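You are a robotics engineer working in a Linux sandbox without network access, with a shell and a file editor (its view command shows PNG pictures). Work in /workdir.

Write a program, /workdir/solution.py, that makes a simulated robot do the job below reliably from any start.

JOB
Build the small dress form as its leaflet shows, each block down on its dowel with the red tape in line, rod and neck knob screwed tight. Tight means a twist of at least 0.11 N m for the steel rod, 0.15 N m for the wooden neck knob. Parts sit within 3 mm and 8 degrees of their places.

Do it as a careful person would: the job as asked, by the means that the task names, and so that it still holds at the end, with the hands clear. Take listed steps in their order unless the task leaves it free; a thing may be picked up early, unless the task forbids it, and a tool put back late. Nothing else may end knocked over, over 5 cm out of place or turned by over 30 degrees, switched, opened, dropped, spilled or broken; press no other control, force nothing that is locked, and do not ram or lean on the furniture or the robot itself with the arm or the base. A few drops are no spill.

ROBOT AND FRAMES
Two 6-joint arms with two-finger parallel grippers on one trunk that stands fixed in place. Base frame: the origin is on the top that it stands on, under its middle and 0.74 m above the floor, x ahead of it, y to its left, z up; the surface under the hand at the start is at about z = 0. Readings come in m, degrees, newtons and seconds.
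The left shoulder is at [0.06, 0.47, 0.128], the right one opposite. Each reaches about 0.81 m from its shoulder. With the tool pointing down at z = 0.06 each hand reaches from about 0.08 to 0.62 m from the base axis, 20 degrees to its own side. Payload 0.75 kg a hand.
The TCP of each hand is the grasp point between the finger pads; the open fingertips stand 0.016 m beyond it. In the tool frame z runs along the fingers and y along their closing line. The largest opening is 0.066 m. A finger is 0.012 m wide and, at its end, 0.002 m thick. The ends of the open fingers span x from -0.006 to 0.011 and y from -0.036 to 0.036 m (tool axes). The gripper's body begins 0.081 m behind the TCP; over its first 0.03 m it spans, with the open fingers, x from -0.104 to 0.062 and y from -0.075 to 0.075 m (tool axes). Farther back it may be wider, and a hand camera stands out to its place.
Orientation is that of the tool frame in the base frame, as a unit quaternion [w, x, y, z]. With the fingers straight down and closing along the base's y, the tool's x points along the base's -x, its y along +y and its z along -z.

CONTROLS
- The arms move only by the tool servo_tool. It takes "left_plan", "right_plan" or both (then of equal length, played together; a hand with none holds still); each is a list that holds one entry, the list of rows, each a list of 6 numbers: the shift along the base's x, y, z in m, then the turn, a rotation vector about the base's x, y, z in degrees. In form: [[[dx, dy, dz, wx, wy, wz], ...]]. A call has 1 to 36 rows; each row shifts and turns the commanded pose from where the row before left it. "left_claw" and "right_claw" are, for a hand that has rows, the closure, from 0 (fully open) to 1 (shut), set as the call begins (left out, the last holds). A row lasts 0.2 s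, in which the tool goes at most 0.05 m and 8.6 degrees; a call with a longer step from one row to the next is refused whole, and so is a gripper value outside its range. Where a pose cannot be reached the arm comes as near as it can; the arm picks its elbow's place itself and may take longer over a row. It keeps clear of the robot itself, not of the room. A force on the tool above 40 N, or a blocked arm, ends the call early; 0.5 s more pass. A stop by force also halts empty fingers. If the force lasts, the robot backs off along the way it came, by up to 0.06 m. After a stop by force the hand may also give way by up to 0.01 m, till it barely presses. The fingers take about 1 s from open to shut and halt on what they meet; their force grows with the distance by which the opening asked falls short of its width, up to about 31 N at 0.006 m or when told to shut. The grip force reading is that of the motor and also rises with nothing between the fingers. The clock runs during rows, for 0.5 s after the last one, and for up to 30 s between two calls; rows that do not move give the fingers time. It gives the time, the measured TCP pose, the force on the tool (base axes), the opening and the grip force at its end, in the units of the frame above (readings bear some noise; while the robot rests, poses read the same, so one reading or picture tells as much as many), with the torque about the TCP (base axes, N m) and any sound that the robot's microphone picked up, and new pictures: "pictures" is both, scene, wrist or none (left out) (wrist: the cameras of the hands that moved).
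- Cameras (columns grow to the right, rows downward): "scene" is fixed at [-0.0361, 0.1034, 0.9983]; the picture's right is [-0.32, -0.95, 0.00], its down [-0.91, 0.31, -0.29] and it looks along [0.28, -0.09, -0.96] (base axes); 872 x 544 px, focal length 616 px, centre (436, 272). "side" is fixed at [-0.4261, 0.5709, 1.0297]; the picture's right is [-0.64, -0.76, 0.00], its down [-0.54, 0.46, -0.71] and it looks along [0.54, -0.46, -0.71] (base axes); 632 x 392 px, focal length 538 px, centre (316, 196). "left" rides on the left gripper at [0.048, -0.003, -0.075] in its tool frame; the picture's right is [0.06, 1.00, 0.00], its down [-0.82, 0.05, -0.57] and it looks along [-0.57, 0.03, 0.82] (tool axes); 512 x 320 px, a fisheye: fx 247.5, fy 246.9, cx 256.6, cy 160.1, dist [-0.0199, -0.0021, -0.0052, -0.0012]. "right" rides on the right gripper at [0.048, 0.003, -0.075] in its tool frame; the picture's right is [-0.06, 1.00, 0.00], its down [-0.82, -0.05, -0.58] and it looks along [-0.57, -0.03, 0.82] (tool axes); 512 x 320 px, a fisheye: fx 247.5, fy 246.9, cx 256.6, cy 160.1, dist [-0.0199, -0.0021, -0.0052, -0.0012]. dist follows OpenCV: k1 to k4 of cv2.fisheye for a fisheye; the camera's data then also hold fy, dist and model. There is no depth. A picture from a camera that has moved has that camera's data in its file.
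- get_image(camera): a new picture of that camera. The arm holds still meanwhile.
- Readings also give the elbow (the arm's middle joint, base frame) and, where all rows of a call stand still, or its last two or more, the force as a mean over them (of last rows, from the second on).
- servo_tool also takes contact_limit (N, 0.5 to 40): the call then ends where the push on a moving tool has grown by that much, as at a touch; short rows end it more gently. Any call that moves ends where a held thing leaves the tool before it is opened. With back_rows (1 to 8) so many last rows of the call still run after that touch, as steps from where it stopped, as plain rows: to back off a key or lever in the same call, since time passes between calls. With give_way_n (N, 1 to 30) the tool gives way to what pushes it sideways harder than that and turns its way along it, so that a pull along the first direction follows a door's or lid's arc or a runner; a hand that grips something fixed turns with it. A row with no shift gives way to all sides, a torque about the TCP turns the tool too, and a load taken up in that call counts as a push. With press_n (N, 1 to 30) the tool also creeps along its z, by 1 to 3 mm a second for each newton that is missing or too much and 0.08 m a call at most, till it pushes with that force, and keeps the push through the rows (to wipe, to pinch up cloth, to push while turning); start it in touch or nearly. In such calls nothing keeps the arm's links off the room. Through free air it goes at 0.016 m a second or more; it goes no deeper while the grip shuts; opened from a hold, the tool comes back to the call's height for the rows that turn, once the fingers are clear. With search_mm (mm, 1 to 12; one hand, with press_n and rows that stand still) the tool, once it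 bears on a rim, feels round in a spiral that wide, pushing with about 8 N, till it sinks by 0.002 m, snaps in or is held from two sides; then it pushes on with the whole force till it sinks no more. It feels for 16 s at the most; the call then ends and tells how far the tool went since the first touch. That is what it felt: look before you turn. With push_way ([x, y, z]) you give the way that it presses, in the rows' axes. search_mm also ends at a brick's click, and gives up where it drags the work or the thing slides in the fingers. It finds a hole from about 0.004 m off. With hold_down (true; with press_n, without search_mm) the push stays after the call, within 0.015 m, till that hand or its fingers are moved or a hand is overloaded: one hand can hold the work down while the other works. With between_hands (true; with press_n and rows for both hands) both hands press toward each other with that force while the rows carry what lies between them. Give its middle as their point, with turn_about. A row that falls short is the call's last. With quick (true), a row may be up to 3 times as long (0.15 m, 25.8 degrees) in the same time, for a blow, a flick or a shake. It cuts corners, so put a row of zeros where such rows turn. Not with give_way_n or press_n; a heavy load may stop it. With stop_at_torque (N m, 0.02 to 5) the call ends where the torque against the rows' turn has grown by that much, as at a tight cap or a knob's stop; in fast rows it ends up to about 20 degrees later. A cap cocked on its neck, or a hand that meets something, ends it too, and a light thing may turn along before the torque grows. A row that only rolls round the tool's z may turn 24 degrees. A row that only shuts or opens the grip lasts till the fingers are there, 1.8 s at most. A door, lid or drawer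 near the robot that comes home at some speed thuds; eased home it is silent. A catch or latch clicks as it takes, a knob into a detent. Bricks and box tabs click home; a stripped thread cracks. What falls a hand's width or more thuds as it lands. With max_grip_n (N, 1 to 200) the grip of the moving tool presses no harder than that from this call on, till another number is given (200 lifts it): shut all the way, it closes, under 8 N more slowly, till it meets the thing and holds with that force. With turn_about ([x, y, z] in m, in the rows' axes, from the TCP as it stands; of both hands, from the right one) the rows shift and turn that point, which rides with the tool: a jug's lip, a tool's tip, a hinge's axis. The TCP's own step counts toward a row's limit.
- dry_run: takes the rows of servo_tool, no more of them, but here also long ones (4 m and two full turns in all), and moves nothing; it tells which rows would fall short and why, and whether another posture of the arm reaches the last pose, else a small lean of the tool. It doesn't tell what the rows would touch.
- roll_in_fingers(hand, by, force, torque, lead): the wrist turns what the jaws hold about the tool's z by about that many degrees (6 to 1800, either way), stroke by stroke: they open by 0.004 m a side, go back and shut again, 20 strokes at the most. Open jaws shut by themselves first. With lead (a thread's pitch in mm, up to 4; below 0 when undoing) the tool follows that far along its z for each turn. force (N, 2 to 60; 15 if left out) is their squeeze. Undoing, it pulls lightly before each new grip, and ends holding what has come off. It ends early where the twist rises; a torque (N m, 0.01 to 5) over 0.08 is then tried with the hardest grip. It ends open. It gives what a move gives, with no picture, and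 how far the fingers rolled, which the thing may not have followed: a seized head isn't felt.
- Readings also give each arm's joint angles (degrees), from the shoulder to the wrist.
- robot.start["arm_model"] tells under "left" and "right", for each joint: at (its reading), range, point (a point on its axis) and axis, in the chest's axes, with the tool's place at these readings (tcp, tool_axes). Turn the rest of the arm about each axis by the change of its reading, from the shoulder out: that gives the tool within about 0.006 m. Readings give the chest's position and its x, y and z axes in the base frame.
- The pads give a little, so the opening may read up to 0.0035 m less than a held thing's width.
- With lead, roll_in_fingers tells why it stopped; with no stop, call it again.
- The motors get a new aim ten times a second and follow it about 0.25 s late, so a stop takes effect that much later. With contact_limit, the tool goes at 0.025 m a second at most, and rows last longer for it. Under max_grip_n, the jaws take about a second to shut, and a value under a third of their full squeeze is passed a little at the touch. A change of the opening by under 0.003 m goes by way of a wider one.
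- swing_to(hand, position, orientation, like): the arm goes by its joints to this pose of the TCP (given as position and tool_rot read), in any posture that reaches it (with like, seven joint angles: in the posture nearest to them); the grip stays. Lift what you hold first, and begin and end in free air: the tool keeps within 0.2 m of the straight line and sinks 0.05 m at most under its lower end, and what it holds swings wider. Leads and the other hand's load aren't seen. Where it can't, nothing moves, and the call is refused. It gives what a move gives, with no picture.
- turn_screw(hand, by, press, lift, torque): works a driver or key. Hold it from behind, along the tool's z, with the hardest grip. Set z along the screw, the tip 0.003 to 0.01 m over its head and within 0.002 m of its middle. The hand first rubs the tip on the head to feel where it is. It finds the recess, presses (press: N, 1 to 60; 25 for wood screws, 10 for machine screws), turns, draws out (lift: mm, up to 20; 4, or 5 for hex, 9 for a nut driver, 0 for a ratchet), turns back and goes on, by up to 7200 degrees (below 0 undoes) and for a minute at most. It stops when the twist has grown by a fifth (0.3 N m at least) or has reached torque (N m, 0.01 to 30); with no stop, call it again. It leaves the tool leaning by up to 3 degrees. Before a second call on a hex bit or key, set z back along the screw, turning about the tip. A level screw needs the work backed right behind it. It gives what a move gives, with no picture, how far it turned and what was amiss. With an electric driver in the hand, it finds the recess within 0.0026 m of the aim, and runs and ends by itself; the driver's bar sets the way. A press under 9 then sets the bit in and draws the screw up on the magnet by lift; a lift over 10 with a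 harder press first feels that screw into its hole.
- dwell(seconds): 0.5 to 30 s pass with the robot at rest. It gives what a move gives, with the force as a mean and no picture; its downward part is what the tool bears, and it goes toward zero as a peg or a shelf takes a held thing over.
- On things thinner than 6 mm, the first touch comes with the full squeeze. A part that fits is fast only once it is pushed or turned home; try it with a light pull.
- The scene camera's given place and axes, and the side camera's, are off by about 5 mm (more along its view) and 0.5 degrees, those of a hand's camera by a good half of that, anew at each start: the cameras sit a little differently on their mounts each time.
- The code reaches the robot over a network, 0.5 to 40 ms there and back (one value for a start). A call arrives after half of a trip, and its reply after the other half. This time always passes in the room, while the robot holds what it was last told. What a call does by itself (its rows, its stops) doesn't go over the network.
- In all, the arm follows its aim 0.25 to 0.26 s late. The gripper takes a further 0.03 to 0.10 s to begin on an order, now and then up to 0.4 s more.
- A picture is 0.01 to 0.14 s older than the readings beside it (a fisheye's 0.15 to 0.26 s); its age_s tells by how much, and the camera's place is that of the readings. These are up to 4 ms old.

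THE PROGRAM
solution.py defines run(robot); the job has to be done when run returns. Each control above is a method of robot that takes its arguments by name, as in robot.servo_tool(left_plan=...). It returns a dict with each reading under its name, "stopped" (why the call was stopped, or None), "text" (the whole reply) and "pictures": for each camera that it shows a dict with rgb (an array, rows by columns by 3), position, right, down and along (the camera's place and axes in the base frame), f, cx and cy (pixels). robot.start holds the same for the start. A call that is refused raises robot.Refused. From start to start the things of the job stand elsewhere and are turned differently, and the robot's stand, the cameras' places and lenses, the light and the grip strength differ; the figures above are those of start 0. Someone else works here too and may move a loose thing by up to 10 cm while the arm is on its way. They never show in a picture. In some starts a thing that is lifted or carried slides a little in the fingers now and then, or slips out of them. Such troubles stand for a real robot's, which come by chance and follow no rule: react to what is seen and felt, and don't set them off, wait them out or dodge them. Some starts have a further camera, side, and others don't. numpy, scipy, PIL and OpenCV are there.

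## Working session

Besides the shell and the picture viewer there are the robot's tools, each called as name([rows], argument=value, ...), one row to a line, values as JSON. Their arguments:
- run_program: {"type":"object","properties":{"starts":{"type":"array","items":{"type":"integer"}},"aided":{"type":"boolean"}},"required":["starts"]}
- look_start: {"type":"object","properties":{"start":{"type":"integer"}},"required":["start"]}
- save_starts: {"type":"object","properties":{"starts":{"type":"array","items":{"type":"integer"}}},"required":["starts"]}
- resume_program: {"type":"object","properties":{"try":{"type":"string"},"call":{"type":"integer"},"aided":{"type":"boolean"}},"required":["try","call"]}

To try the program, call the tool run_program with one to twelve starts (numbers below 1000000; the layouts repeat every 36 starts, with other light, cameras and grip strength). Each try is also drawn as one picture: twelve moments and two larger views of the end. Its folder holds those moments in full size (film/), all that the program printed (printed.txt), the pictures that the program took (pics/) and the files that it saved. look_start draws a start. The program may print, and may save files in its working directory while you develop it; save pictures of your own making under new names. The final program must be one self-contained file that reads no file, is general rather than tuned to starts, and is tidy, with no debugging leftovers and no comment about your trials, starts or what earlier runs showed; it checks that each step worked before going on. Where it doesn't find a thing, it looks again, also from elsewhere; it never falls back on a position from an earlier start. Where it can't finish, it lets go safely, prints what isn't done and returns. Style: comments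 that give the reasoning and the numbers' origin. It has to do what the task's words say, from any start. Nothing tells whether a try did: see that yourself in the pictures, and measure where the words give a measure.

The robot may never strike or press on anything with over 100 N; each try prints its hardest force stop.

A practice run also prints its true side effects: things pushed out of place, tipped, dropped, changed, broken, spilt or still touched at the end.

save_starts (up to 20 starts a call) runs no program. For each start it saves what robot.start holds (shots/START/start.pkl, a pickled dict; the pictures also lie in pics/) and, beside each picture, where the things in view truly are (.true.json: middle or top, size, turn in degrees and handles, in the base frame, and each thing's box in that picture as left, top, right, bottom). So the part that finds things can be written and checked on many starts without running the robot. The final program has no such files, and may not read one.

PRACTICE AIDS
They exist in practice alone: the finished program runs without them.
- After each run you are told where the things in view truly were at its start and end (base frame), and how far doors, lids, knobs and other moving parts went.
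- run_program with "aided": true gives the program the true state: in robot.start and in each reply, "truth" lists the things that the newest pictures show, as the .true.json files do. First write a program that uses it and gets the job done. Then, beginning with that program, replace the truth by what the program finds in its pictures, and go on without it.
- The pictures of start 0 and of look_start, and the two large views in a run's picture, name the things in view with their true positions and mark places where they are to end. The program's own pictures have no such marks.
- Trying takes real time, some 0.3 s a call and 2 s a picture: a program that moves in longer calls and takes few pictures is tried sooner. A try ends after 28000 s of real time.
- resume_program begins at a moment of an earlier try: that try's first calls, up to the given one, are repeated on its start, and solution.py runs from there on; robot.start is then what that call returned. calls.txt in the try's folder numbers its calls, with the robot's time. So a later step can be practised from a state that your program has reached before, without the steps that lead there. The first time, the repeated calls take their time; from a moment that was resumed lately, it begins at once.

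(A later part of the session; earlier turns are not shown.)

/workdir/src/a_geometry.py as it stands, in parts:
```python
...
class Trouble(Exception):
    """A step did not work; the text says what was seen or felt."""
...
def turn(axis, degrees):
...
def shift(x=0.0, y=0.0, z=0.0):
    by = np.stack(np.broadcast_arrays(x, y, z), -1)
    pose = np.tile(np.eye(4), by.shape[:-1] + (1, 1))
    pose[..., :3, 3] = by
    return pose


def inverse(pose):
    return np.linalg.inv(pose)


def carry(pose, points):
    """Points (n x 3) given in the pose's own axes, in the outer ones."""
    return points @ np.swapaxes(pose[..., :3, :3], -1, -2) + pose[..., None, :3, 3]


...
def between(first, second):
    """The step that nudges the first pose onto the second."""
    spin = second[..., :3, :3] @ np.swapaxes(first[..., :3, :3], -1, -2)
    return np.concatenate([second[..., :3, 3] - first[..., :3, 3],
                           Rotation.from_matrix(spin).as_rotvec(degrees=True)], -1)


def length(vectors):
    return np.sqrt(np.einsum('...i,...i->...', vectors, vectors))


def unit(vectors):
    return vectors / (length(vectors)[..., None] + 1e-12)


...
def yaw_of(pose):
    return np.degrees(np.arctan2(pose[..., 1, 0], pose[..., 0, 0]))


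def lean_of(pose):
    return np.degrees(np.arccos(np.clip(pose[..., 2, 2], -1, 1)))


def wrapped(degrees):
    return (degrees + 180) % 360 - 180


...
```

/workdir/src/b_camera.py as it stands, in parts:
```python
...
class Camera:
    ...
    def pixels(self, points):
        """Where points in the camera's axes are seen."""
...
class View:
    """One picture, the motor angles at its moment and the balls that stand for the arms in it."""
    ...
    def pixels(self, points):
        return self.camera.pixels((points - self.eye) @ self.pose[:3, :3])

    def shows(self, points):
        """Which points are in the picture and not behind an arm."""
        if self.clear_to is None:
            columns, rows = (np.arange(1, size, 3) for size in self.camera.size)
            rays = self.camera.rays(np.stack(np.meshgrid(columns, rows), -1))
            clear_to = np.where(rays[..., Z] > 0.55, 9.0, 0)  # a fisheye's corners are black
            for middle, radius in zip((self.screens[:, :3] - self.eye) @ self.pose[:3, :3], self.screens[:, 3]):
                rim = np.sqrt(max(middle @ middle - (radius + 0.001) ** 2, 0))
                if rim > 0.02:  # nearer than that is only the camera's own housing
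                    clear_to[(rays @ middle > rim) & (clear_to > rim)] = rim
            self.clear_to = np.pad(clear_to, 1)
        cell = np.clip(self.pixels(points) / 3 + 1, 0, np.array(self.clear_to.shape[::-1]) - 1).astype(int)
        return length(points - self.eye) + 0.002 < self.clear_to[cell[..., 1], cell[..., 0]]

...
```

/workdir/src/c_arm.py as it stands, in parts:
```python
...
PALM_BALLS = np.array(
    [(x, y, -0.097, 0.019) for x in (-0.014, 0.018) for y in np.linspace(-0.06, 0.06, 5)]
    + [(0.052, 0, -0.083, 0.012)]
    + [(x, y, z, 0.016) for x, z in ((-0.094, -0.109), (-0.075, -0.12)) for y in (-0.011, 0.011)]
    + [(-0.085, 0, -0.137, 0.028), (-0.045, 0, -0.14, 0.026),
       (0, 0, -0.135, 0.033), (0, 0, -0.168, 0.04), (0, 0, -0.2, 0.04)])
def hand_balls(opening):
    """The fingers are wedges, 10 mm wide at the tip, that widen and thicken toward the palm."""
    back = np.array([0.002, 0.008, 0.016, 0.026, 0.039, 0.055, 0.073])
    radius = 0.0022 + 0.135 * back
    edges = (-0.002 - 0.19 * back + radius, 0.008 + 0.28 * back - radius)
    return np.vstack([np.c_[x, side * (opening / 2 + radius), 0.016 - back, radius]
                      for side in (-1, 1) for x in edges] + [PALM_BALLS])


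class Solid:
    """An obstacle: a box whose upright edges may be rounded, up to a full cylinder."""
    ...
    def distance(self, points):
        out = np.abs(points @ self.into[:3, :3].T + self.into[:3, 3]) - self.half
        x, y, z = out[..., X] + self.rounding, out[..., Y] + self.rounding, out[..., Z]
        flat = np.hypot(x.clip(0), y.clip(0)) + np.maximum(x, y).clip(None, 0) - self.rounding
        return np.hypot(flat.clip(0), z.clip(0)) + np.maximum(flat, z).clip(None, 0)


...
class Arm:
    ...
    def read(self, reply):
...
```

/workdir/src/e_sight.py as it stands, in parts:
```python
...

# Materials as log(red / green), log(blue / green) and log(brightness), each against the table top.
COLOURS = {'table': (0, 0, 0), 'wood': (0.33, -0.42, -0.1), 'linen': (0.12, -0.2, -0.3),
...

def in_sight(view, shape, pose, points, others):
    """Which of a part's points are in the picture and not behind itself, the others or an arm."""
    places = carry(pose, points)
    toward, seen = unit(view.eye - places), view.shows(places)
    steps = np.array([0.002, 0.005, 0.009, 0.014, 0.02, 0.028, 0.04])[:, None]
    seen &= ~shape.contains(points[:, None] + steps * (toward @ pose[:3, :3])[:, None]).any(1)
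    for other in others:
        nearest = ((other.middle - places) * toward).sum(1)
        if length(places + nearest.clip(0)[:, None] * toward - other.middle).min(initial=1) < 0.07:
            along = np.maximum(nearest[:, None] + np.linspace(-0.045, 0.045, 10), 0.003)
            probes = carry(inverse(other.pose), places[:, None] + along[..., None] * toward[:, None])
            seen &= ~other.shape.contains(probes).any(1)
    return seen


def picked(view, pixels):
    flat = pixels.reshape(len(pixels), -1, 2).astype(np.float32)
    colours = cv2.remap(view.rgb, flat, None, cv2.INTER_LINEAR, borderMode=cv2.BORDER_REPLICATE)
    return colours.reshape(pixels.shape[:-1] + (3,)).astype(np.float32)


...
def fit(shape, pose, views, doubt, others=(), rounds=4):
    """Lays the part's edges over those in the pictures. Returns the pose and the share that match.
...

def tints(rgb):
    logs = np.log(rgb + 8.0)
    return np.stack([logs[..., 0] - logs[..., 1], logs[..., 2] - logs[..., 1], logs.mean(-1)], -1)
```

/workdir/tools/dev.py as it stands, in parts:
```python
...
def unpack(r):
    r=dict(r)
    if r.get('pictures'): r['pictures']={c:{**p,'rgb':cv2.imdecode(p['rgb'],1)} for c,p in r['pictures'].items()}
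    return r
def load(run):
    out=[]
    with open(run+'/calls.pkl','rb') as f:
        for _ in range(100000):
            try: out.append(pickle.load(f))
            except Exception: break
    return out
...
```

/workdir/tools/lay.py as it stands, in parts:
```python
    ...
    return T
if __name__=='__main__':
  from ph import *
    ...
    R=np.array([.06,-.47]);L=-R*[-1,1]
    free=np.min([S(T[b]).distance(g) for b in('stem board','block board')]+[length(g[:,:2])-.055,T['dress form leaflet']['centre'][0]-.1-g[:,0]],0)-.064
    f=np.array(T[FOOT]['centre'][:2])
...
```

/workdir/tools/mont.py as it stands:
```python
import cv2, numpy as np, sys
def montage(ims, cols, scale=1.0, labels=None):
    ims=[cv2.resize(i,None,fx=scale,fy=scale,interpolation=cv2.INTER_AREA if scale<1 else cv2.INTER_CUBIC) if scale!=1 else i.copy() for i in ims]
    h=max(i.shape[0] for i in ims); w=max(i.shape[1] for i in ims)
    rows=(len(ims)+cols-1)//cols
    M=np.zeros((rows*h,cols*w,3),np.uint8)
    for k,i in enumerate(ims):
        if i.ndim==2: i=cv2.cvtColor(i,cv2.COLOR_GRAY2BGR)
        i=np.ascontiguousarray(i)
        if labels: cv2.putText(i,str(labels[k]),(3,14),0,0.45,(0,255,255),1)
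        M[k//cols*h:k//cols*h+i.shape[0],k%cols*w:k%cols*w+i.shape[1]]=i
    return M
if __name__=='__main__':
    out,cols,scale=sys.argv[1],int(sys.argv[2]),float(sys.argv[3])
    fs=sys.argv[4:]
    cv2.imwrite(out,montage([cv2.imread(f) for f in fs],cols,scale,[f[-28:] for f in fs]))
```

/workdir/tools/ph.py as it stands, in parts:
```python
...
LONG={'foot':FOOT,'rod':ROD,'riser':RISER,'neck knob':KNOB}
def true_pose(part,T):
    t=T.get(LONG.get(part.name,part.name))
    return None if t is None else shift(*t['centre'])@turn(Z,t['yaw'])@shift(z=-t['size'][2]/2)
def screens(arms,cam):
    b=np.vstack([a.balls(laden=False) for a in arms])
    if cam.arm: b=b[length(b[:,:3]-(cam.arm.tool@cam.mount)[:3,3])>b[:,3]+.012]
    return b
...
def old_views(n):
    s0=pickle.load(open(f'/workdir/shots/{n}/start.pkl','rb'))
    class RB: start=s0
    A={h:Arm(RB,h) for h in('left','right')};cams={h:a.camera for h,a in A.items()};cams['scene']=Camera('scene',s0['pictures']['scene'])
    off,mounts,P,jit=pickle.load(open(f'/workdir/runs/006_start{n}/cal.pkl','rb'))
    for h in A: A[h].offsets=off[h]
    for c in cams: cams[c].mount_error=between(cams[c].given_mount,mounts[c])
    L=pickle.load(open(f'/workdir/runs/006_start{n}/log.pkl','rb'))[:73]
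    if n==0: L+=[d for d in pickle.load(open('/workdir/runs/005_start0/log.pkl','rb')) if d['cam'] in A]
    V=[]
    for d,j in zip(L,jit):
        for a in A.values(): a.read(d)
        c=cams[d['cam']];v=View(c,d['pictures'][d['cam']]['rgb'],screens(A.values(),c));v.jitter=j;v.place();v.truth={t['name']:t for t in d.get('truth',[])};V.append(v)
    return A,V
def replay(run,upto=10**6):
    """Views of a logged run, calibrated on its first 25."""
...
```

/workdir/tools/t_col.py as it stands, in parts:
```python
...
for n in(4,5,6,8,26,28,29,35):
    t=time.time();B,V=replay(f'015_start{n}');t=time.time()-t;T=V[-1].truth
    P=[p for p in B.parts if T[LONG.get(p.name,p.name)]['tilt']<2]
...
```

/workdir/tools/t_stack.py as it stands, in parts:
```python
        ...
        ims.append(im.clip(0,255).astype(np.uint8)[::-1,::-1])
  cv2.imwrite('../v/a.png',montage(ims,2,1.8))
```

View /workdir/v/a.png

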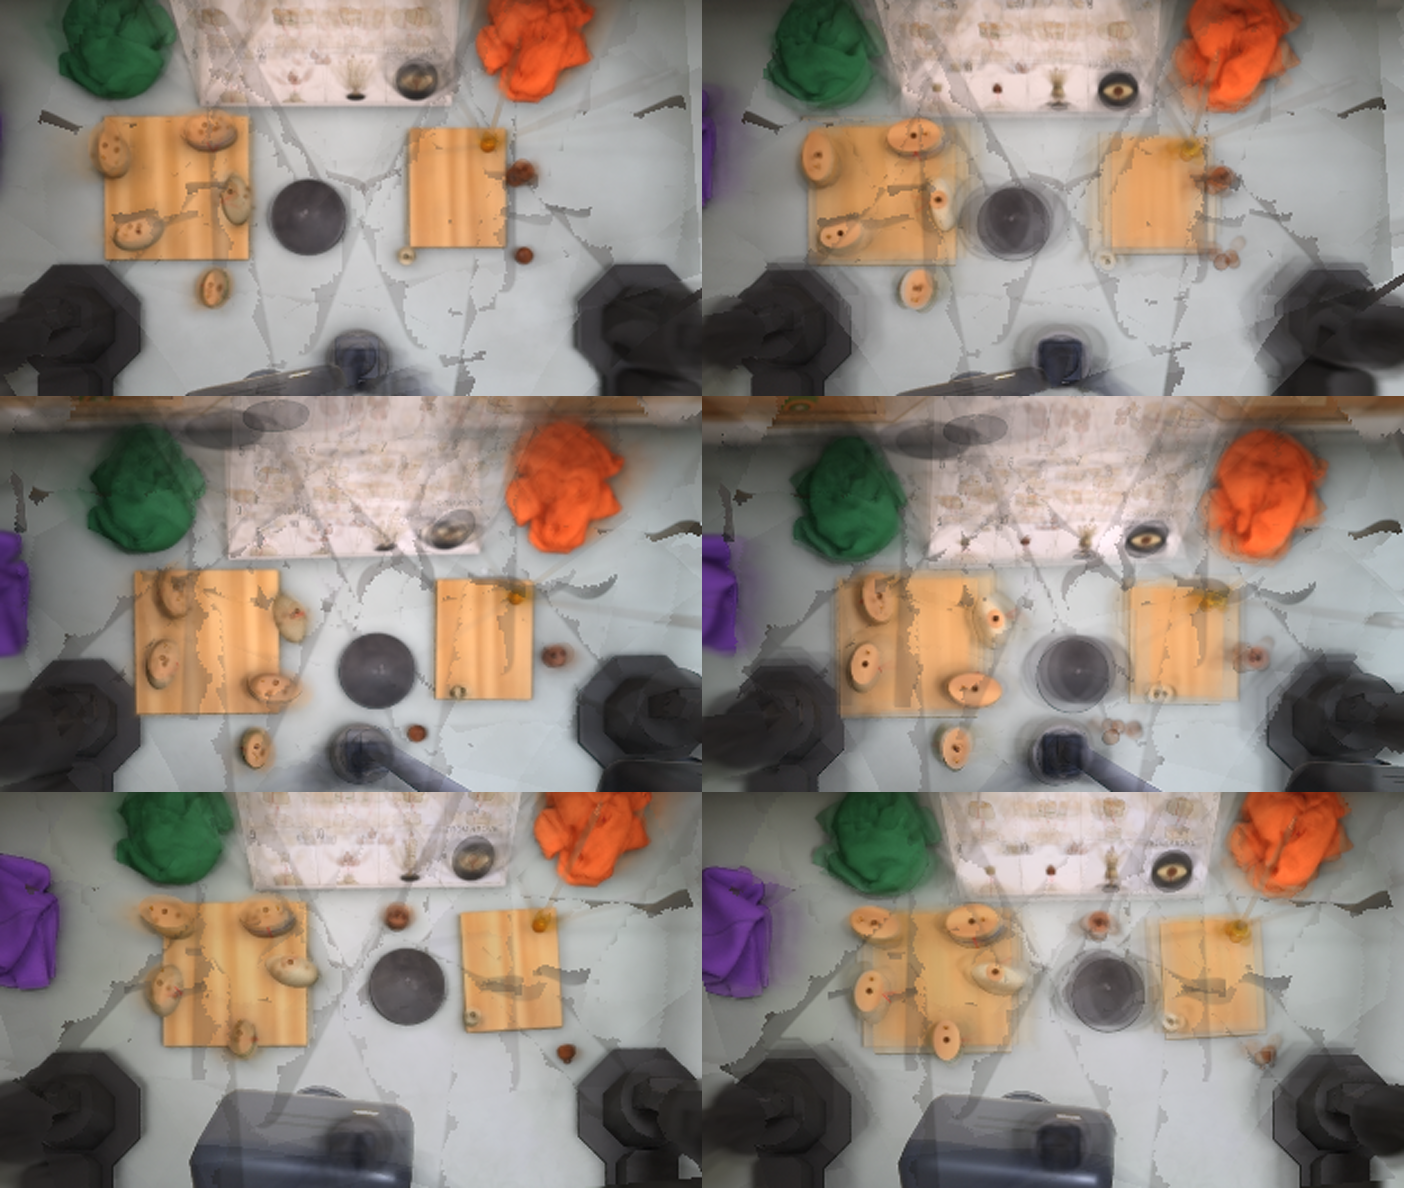

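```bash
cd /workdir/tools; export OMP_NUM_THREADS=1; cat > t_mask.py <<'EOF'
from ph import *
def ov(v):
    v.clear_to=None;v.shows(np.zeros((1,3)));m=cv2.resize(np.uint8(v.clear_to[1:-1,1:-1]<1),None,fx=3,fy=3,interpolation=cv2.INTER_NEAREST)[:320,:512]
    im=np.uint8(255*(v.rgb[...,::-1]/255)**.6).copy();cv2.drawContours(im,cv2.findContours(m,cv2.RETR_LIST,cv2.CHAIN_APPROX_NONE)[0],-1,(255,0,255),1);return im
B,V=replay('015_start35');ims=[ov(V[11])]
C=load('/workdir/runs/011_start0');A,_=old_views(0)
for a in A.values(): a.read(C[7][2])
c=A['right'].camera;ims.append(ov(View(c,unpack(C[9][2])['pictures']['right']['rgb'],screens(A.values(),c))))
cv2.imwrite('../v/a.png',montage(ims,2,1.35))
EOF
python3 t_mask.py
```

```text
(no output)
```

View /workdir/v/a.png

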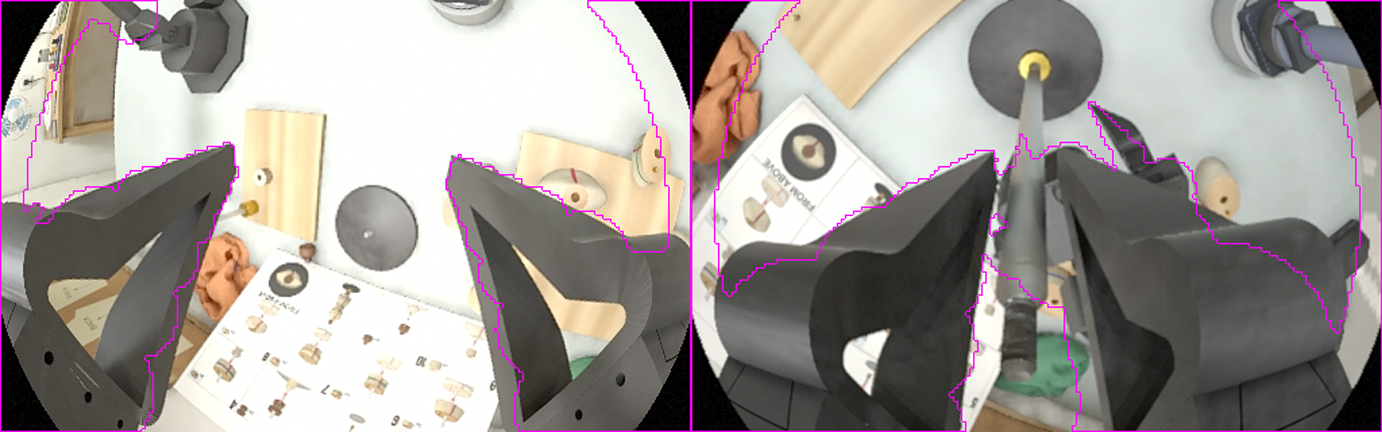

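```bash
cd /workdir/tools; export OMP_NUM_THREADS=1; python3 - <<'EOF'
s=open('../src/c_arm.py').read()
s=s.replace('''    return np.vstack([np.c_[x, side * (opening / 2 + radius), 0.016 - back, radius]
                      for side in (-1, 1) for x in edges] + [PALM_BALLS])''','''    finger = np.vstack([np.c_[x, radius, 0.016 - back, radius] for x in edges]
                       + [(0.013, 0.016, -0.045, 0.009), (0.022, 0.018, -0.059, 0.011)])
    finger[:, Y] += opening / 2
    return np.vstack([finger, finger * (1, -1, 1, 1), PALM_BALLS])''')
open('../src/c_arm.py','w').write(s)
s=open('../src/b_camera.py').read()
s=s.replace("(radius + 0.001) ** 2","(radius + 0.002) ** 2")
open('../src/b_camera.py','w').write(s)
EOF
cat > t_stack.py <<'EOF'
from ph import *
CELL=.003
GRID=np.stack(np.meshgrid(np.arange(-.06,.6,CELL),np.arange(-.57,.6,CELL),0.,indexing='ij'),-1)[:,:,0]
def planes(views,levels):
    use=[]
    for v in views:
        g=GRID[50:130:3,70:310:3].reshape(-1,3);c=tints(picked(v,v.pixels(g)))[v.shows(g)];c=c[(length(c[:,:2])<.25)&(c[:,2]>4.4)]
        if len(c)>30: use.append((v,np.float32(np.median(c,0))))
    out=[]
    for z in levels:
        P=GRID+(0,0,z);W=[];C=[]
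        for v,white in use:
            to=v.eye-P;d=length(to);W.append(np.float32(v.shows(P)*(v.camera.focal[0]*to[...,2]/d**2/600).clip(0,1)*(1 if white[2]<5.53 else .3)))
            C.append(tints(picked(v,v.pixels(P)))-white)
        W,C=np.array(W),np.array(C);w=W
        for it in range(4):
            m=np.einsum('vij,vijc->ijc',w,C)/(w.sum(0)[...,None]+1e-6);w=W/(.1+length(C-m))
        out.append(m)
    return np.array(out)
def blur(F,s): return np.array([cv2.GaussianBlur(f,(0,0),s/CELL) for f in F])
def show(f):
    g=f[...,2]-(f[...,0]+f[...,1])/3;im=np.exp(np.stack([g+1.5*f[...,1],g,g+1.5*f[...,0]],-1))*190
    return im.clip(0,255).astype(np.uint8)[::-1,::-1]
if __name__=='__main__':
  ims=[]
  for n in(4,6,29):
    B,V=replay(f'015_start{n}');t=time.time();F=planes(V,np.arange(.012,.061,.008));print(time.time()-t)
    ims.append(show(F[1]))
    u=lambda a:np.uint8(a.clip(0,255))[::-1,::-1]
    L=F[...,2]+F[...,0]*.67-F[...,1]/3
    k=lambda d:cv2.getStructuringElement(cv2.MORPH_ELLIPSE,(d,d))
    bore=np.array([cv2.morphologyEx(l,cv2.MORPH_BLACKHAT,k(7)) for l in blur(L,.002)])
    ims.append(u((blur(L,.007)-blur(L,.0025)).max(0)*700))
    ims.append(u(length((blur(F,.018)-blur(F,.007))[:3]*[2,2,1]).max(0)*500))
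  cv2.imwrite('../v/a.png',montage(ims,3,1.2))
EOF
python3 t_stack.py
```

```text
3.4575114250183105
3.7948107719421387
3.5163934230804443
```

View /workdir/v/a.png

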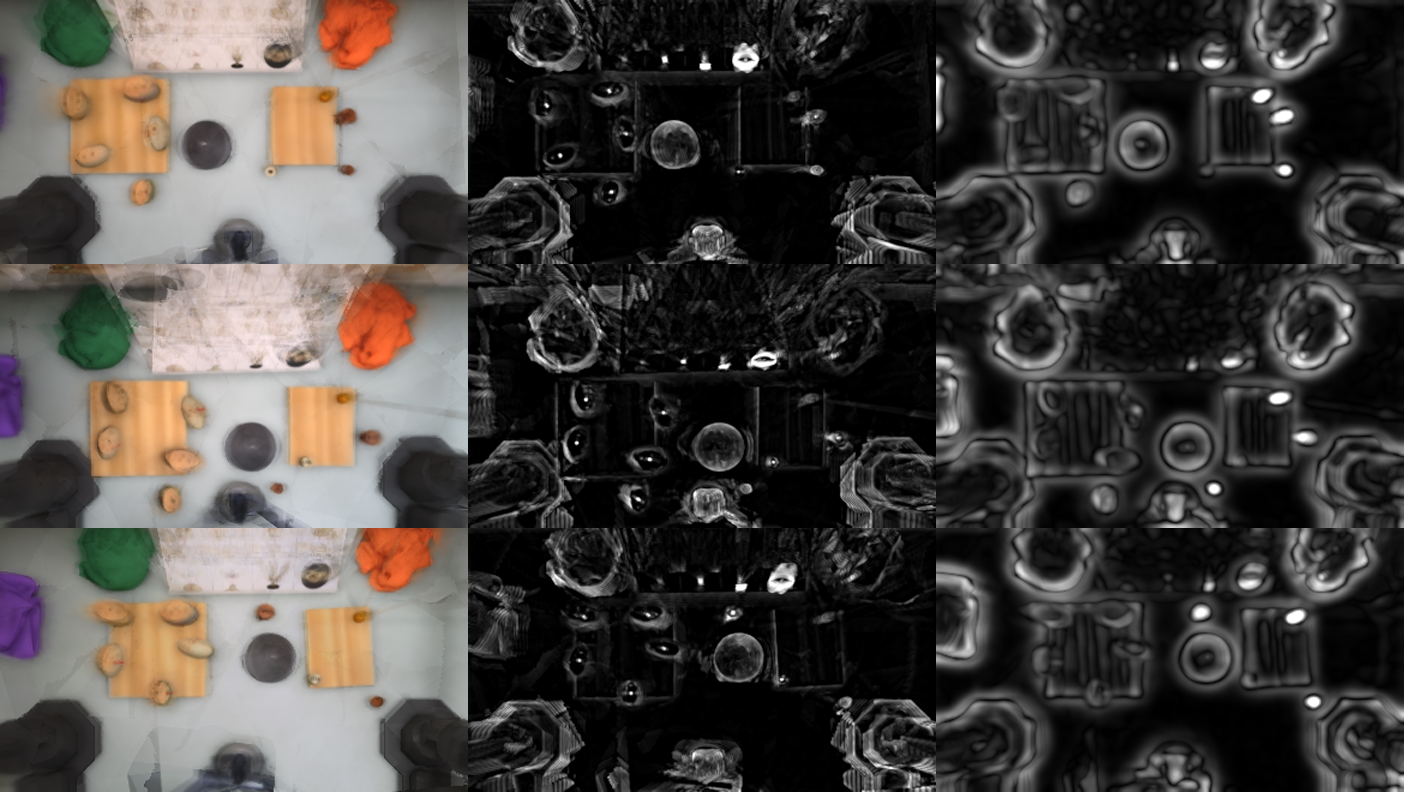

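```bash
cd /workdir/tools; export OMP_NUM_THREADS=1; python3 - <<'EOF'
s=open('../src/e_sight.py').read()
s=s[:s.index('# Materials as')]+s[s.index('def in_sight'):s.index('def tints')]
open('../src/e_sight.py','w').write(s)
EOF
cat > ../src/e_spot.py <<'EOF'
# ------------------------------------------------------------------- finding the loose parts

CELL = 0.003
TABLE_GRID = np.stack(np.meshgrid(np.arange(-0.06, 0.6, CELL), np.arange(-0.6, 0.6, CELL), 0.0,
                                  indexing='ij'), -1)[:, :, 0]
BOARD_SIZES, BOARD_HEIGHT = ((0.24, 0.24), (0.2, 0.16)), 0.012
# Tints (see below) against the table top's, and how far they scatter.
MATERIALS = {'linen': (0.13, -0.21, -0.5), 'walnut': (0.32, -0.25, -1.1),
             'black': (0.04, 0.01, -1.0), 'brass': (0.33, -1.0, -0.9)}
SCATTER = np.array([0.15, 0.25, 0.7])


def tints(rgb):
    """Logarithms of red over green, blue over green and brightness: exposure and cast only add to them."""
    return np.log(rgb + np.float32(8)) @ np.float32([[1, 0, 1 / 3], [-1, -1, 1 / 3], [0, 1, 1 / 3]])


def table_tint(view):
    """The tint of the pale grey table in this view, or None if it shows too little of it."""
    points = TABLE_GRID[40:130:3, 70:330:3].reshape(-1, 3)
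    seen = tints(picked(view, view.pixels(points)))[view.shows(points)]
    seen = seen[(length(seen[:, :2]) < 0.25) & (seen[:, 2] > 4.4)]
    return np.median(seen, 0) if len(seen) > 30 else None


def worth(view, points):
    """How well the view shows these points from above, 0 to 1."""
    toward = view.eye - points
    return view.shows(points) * np.clip(view.camera.focal[0] * toward[..., Z] / length(toward) ** 2 / 700, 0, 1)


def top_view(views, z):
    """The tints in the plane at that height, as the median of the views. What lies in it is sharp."""
    points = TABLE_GRID + (0, 0, z)
    weights, seen = [], []
    for view in views:
        table = table_tint(view)
        if table is not None:
            burnt_out = table[2] > 5.53
            weights.append(np.float32(worth(view, points) * (0.3 if burnt_out else 1)))
            seen.append(tints(picked(view, view.pixels(points))) - table)
    if not seen:
        raise Trouble('no picture shows the table')
    share = weights = np.array(weights)
    seen = np.array(seen)
    for _ in range(4):
        median = np.einsum('vij,vijc->ijc', share, seen) / (share.sum(0)[..., None] + 1e-6)
        share = weights / (0.1 + length(seen - median))
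    return median


def blurred(plane, width):
    return cv2.GaussianBlur(np.float32(plane), (0, 0), width / CELL)


def peaks(plane, spacing, count):
    """The cells of the highest peaks."""
    size = 2 * int(spacing / CELL) + 1
    cells = np.argwhere((plane >= cv2.dilate(plane, np.ones((size, size)))) & (plane > 0))
    return [tuple(cell) for cell in sorted(cells, key=lambda cell: -plane[tuple(cell)])[:count]]


def find_boards(plane, area):
    """The poses at which the boards' rectangles cover the most tan and the least of anything else."""
    tan, boards = np.float32(area * np.clip((plane[..., 0] - plane[..., 1]) / 0.5, 0, 1) - 0.5), []
    reach = np.stack(np.meshgrid(*[np.arange(-55, 56) * CELL] * 2, 0.0, indexing='ij'), -1)[:, :, 0]
    for size in BOARD_SIZES:
        options = []
        for yaw in range(-20, 21, 2):
            cover = cv2.filter2D(tan, -1, np.float32(Solid(turn(Z, yaw), size + (1,)).distance(reach) < 0))
            options.append((cover.max(), yaw, *TABLE_GRID.reshape(-1, 3)[cover.argmax(), :2]))
        _, yaw, x, y = max(options)
        boards.append(Solid(shift(x, y) @ turn(Z, yaw), size + (2 * BOARD_HEIGHT,)))
        tan[boards[-1].distance(TABLE_GRID) < 0.05] = -0.5
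    return boards


def leads(views, area, boards):
    """Places that may be parts: dark spots of a bore's size, and blobs that differ from their ground."""
    levels = np.arange(BOARD_HEIGHT, 0.061, 0.008)
    planes = [top_view(views, z) for z in levels]
    dark = np.array([blurred(plane[..., 2], 0.007) - blurred(plane[..., 2], 0.0025) for plane in planes])
    inside = np.min([board.distance(TABLE_GRID) for board in boards], 0)
    odd = []
    for ground in (inside < 0, inside > 0):
        usual = np.median(planes[0][ground & area], 0)
        plain = ground & (length(planes[0] - usual) < 0.25)
        usual = (blurred(planes[0] * plain[..., None], 0.04) + 0.01 * usual) / (blurred(plain, 0.04)[..., None] + 0.01)
        odd.append(length((planes[0] - usual) * (2, 2, 1)))
    odd = np.where(np.abs(inside) < 0.005, np.min(odd, 0), np.where(inside < 0, *odd)).clip(0, 0.6) * area
    bores = [TABLE_GRID[cell] + (0, 0, levels[dark[:, cell[0], cell[1]].argmax()])
             for cell in peaks((dark.max(0) - 0.1) * area, 0.02, 12)]
    blobs = [TABLE_GRID[cell] + (0, 0, BOARD_HEIGHT * (inside[cell] < 0))
             for cell in peaks(blurred(odd, 0.008) - 0.15, 0.02, 16)]
    return bores, blobs


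def likeness(shape, pose, views, others):
    """How much the part's sides have their material's colour in the pictures, 0 to 1."""
    seen = []
    for view in views:
        spots, table = shape.spots[shape.material], table_tint(view)
        spots = spots[(unit(carry(inverse(pose), view.eye[None]) - spots[:, 0]) * spots[:, 1]).sum(1) > 0.3, 0]
        spots = spots[in_sight(view, shape, pose, spots, others)]
        if len(spots) and table is not None:
            seen.append(tints(picked(view, view.pixels(carry(pose, spots)))) - table)
    if not seen:
        return 0.5
    return np.exp(-0.5 * length((np.median(np.vstack(seen), 0) - MATERIALS[shape.material]) / SCATTER) ** 2)


def best_views(views, point, count):
    around = point + 0.02 * np.r_[np.eye(3), -np.eye(3)]
    ranked = sorted(((worth(view, around).mean(), view) for view in views), key=lambda pair: -pair[0])
    return [view for value, view in ranked[:count] if value > 0]


def contest(guesses, views, others, spread):
    """Fits the guessed (part, pose) pairs in rounds, each with fewer of them and more views.

    Returns (score, part, pose) for the best of each part that lasts to the end."""
    for count, doubt, rounds, kept in ((4, [spread] * 3 + [9, 9, 18], 1, 0.3),
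                                       (6, [0.003] * 3 + [8, 8, 10], 2, 0.4), (9, [0.002] * 3 + [5] * 3, 3, 1)):
        chosen, results = views[:count], []
        for part, pose in guesses:
            pose, score = fit(part.shape, pose, chosen, doubt, others, rounds)
            results.append((score, part, pose))
        results.sort(key=lambda result: -result[0])
        guesses = [result[1:] for result in results[:max(3, int(kept * len(results)))]]
    return list({part: (score, part, pose) for score, part, pose in results[::-1]}.values())


EOF
cat > t_det.py <<'EOF'
from ph import *
np.set_printoptions(precision=1)
for n in map(int,sys.argv[1:]):
    B,V=replay(f'015_start{n}');T=V[-1].truth;t0=time.time()
    P=B.points;P=P[(P[:,2]>.02)&(P[:,2]<.26)&(P[:,0]>.25)];e=P[:,0]-.58*P[:,2];on=abs(e-e[(abs(e-e[:,None])<.01).sum(1).argmax()])<.012
    lx=np.median(e[on]);lf=T['dress form leaflet']['centre']
    area=(TABLE_GRID[...,0]<lx+.0)&(length(TABLE_GRID)>.06)&(np.hypot(TABLE_GRID[...,0]-.06,abs(TABLE_GRID[...,1])-.47)>.115)
    pl=top_view(V,.012);bo=find_boards(pl,area)
    foot,rod=B.parts[:2];r=[]
    for p,w,z in((foot,.03,0),(rod,.008,.012)):
        c=peaks(blurred(area*np.exp(-length((pl-MATERIALS[p.shape.material])/SCATTER)**2),w),.05,1)[0]
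        p.pose,s=fit(p.shape,shift(*TABLE_GRID[c][:2],z),V,[.006,.006,.002,.3,.3,0]);r+=[round(s,2),between(true_pose(p,T),p.pose)[:3]*1e3]
    off=between(true_pose(foot,T),foot.pose)[:3]
    print('==',n,'leaf',np.array([lx-lf[0]+.1,P[on,1].min()-lf[1],P[on,1].max()-lf[1]])*1e3,'boards',*[(inverse(b.into)[:2,3]-T[k]['centre'][:2]-off[:2])*1e3 for b,k in zip(bo,('block board','stem board'))],*r)
    area&=(length(TABLE_GRID-foot.pose[:3,3])>.07)&(length((TABLE_GRID-rod.pose[:3,3])[...,:2])>.022)
    bores,blobs=leads(V,area,bo);loose=B.parts[2:];res=[];t1=time.time()
    for b in bores:
        g=[(p,shift(*b)@turn(Z,y)@shift(z=-p.shape.height)) for p in loose if -.012<b[2]-p.shape.height<.024 for y in(range(0,360,60) if p.shape.is_block else [0])]
        res+=[x+('bore',) for x in contest(g,best_views(V,b,9),[],.003)]
    t2=time.time()
    for b in blobs:
        g=[(p,shift(*b)@shift(z=p.shape.height/2 if t!=90 else p.shape.radius)@turn(Z,y)@turn(Y,t)@shift(z=-p.shape.height/2)) for p in loose if not p.shape.is_block for y,t in[(0,0),(0,180)]+[(y,90) for y in range(0,360,60)]]
        res+=[x+('blob',) for x in contest(g,best_views(V,b,9),[],.004)]
    print(len(bores),len(blobs),'t',np.diff([t0,t1,t2,time.time()]))
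    for p in loose:
        t=T[LONG.get(p.name,p.name)];R=sorted([x for x in res if x[1] is p],key=lambda x:-x[0]);o=[]
        for s,_,q,k in R[:3]:
            d=((q@shift(z=t['size'][2]/2))[:3,3]-t['centre']-off)*1e3
            o.append(f"{s:.2f} c{likeness(p.shape,q,V,[]):.2f} {k} d{length(d):.0f} y{wrapped(yaw_of(q)-t['yaw'])*p.shape.is_block:.0f} t{lean_of(q):.0f}")
        print('  ',p.name[:8].ljust(8),t['tilt'],' | '.join(o))
EOF
python3 t_det.py 4 8 29
```

```text
== 4 leaf [  -1.7 -334.7  381.4] boards [-1.   0.6] [-1.   2.6] 0.87 [-4.   0.4  0.7] 0.68 [-2.9  0.4 -0.4]
12 16 t [6.6 9.7 9.3]
   riser    25 0.49 c0.94 bore d6 y-0 t15 | 0.25 c0.02 bore d378 y-0 t24 | 0.17 c0.09 blob d905 y-0 t29
   hip bloc 0 0.56 c0.92 bore d2 y-0 t1 | 0.42 c0.76 bore d163 y80 t5 | 0.27 c0.39 bore d759 y67 t33
   high hip 0 0.68 c0.99 bore d2 y-0 t2 | 0.32 c0.94 bore d173 y80 t2 | 0.24 c0.56 bore d507 y4 t7
   waist bl 0 0.63 c0.86 bore d2 y0 t2 | 0.48 c0.99 bore d156 y-60 t9 | 0.26 c0.54 bore d468 y-80 t8
   bust blo 0 0.61 c0.75 bore d4 y-0 t1 | 0.44 c0.93 bore d167 y100 t2
   shoulder 0 0.62 c0.92 bore d2 y0 t1
   neck pie 29 0.63 c0.79 bore d2 y-0 t28 | 0.54 c0.47 bore d196 y-0 t3 | 0.30 c0.11 bore d239 y-0 t13
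   neck kno 0 0.39 c0.16 bore d197 y0 t16 | 0.30 c0.88 bore d138 y0 t13 | 0.17 c0.11 blob d885 y-0 t85
== 8 leaf [ -10.3 -338.5  356.7] boards [-0.5 -0.8] [2.5 3.2] 0.86 [-8.5  0.8  1.9] 0.61 [-8.1  1.2  2.1]
12 16 t [ 6.6 12.8  9.7]
   riser    0 0.68 c0.92 bore d2 y-0 t1 | 0.22 c0.07 blob d885 y0 t94 | 0.21 c0.07 blob d886 y0 t93
   hip bloc 0 0.54 c0.96 bore d3 y-0 t1 | 0.42 c1.00 bore d208 y4 t14 | 0.21 c0.25 bore d663 y73 t32
   high hip 16 0.66 c0.89 bore d2 y-0 t17
   waist bl 0 0.52 c0.95 bore d2 y0 t1 | 0.27 c0.87 bore d498 y75 t8 | 0.20 c0.31 bore d677 y20 t23
   bust blo 14 0.54 c0.99 bore d1 y1 t13 | 0.34 c0.96 bore d318 y100 t16
   shoulder 24 0.60 c0.91 bore d2 y0 t26 | 0.23 c0.84 bore d411 y153 t16 | 0.17 c0.15 bore d668 y66 t6
   neck pie 0 0.67 c0.83 bore d2 y-0 t1 | 0.53 c0.64 bore d165 y-0 t4 | 0.20 c0.12 bore d266 y-0 t7
   neck kno 0 0.34 c0.30 bore d168 y0 t26 | 0.33 c0.78 bore d262 y0 t19 | 0.16 c0.07 blob d825 y-0 t91
== 29 leaf [   7.2 -337.1  354.5] boards [-0.9 -0.2] [1.1 2.8] 0.85 [7.9 2.2 1.8] 0.61 [8.4 2.8 2.3]
12 16 t [ 7.1 12.6  8.4]
   riser    0 0.73 c0.94 bore d2 y-0 t0 | 0.27 c0.17 bore d211 y-0 t18 | 0.24 c0.07 blob d789 y0 t160
   hip bloc 0 0.57 c0.95 bore d4 y1 t0 | 0.24 c0.45 bore d705 y72 t39 | 0.19 c0.45 bore d341 y177 t12
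   high hip 0 0.61 c0.98 bore d5 y-0 t0 | 0.41 c0.98 bore d154 y16 t8 | 0.31 c0.95 bore d215 y93 t6
   waist bl 0 0.48 c0.97 bore d4 y2 t1 | 0.43 c0.98 bore d152 y-12 t3 | 0.26 c0.51 bore d333 y0 t6
   bust blo 0 0.61 c0.69 bore d7 y-0 t1 | 0.45 c0.96 bore d158 y-156 t5 | 0.20 c0.45 bore d501 y6 t1
   shoulder 0 0.54 c0.91 bore d4 y1 t2 | 0.24 c0.13 bore d736 y-75 t26
   neck pie 0 0.60 c0.79 bore d2 y0 t1 | 0.41 c0.45 bore d169 y0 t7 | 0.28 c0.12 blob d479 y-0 t152
   neck kno 121 0.33 c0.84 bore d363 y-0 t18 | 0.31 c0.22 bore d168 y-0 t22 | 0.25 c0.06 blob d311 y0 t153
```

```bash
cd /workdir && ls -la . src tools && wc -l src/*.py
```

```text
.:
total 44
drwxr-xr-x  9 agent agent 4096 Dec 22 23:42 .
drwxr-xr-x 22 root  root  4096 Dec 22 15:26 ..
drwxr-xr-x  2 agent agent 4096 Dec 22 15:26 pics
drwxr-xr-x 25 agent agent 4096 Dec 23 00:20 runs
drwxr-xr-x 38 agent agent 4096 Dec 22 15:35 shots
-rw-r--r--  1 agent agent  248 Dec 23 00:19 solution.py
drwxr-xr-x  2 agent agent 4096 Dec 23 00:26 src
drwxr-xr-x  3 agent agent 4096 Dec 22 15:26 start0
drwxr-xr-x  3 agent agent 4096 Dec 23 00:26 tools
drwxr-xr-x  2 agent agent 4096 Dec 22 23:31 v

src:
total 68
drwxr-xr-x 2 agent agent  4096 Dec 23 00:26 .
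drwxr-xr-x 9 agent agent  4096 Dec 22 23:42 ..
-rw-r--r-- 1 agent agent  5538 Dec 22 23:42 a_geometry.py
-rw-r--r-- 1 agent agent 11379 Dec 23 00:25 b_camera.py
-rw-r--r-- 1 agent agent 10218 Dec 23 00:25 c_arm.py
-rw-r--r-- 1 agent agent  6510 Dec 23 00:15 d_parts.py
-rw-r--r-- 1 agent agent  5430 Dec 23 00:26 e_sight.py
-rw-r--r-- 1 agent agent  6472 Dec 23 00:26 e_spot.py
-rw-r--r-- 1 agent agent  2281 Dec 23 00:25 f_bench.py

tools:
total 88
drwxr-xr-x 3 agent agent 4096 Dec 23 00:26 .
drwxr-xr-x 9 agent agent 4096 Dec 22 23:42 ..
drwxr-xr-x 2 agent agent 4096 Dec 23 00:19 __pycache__
-rw-r--r-- 1 agent agent 3566 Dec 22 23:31 ba.py
-rw-r--r-- 1 agent agent 1430 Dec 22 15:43 cam.py
-rw-r--r-- 1 agent agent  684 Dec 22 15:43 col.py
-rw-r--r-- 1 agent agent 3884 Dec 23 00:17 design.py
-rw-r--r-- 1 agent agent 1711 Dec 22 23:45 dev.py
-rw-r--r-- 1 agent agent 2208 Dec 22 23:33 kfit.py
-rw-r--r-- 1 agent agent 3779 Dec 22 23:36 kin.py
-rw-r--r-- 1 agent agent  740 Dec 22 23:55 last.py
-rw-r--r-- 1 agent agent 1416 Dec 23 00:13 lay.py
-rw-r--r-- 1 agent agent  857 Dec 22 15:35 mont.py
-rw-r--r-- 1 agent agent 3661 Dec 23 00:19 ph.py
-rw-r--r-- 1 agent agent 1297 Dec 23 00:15 t_base.py
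-rw-r--r-- 1 agent agent 1733 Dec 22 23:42 t_cal.py
-rw-r--r-- 1 agent agent 1750 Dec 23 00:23 t_col.py
-rw-r--r-- 1 agent agent 2377 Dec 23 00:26 t_det.py
-rw-r--r-- 1 agent agent  685 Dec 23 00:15 t_fit.py
-rw-r--r-- 1 agent agent  627 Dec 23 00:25 t_mask.py
-rw-r--r-- 1 agent agent 1421 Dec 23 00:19 t_rise.py
-rw-r--r-- 1 agent agent 1743 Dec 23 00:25 t_stack.py
  145 src/a_geometry.py
  218 src/b_camera.py
  213 src/c_arm.py
  117 src/d_parts.py
   89 src/e_sight.py
  132 src/e_spot.py
   45 src/f_bench.py
  959 total
```

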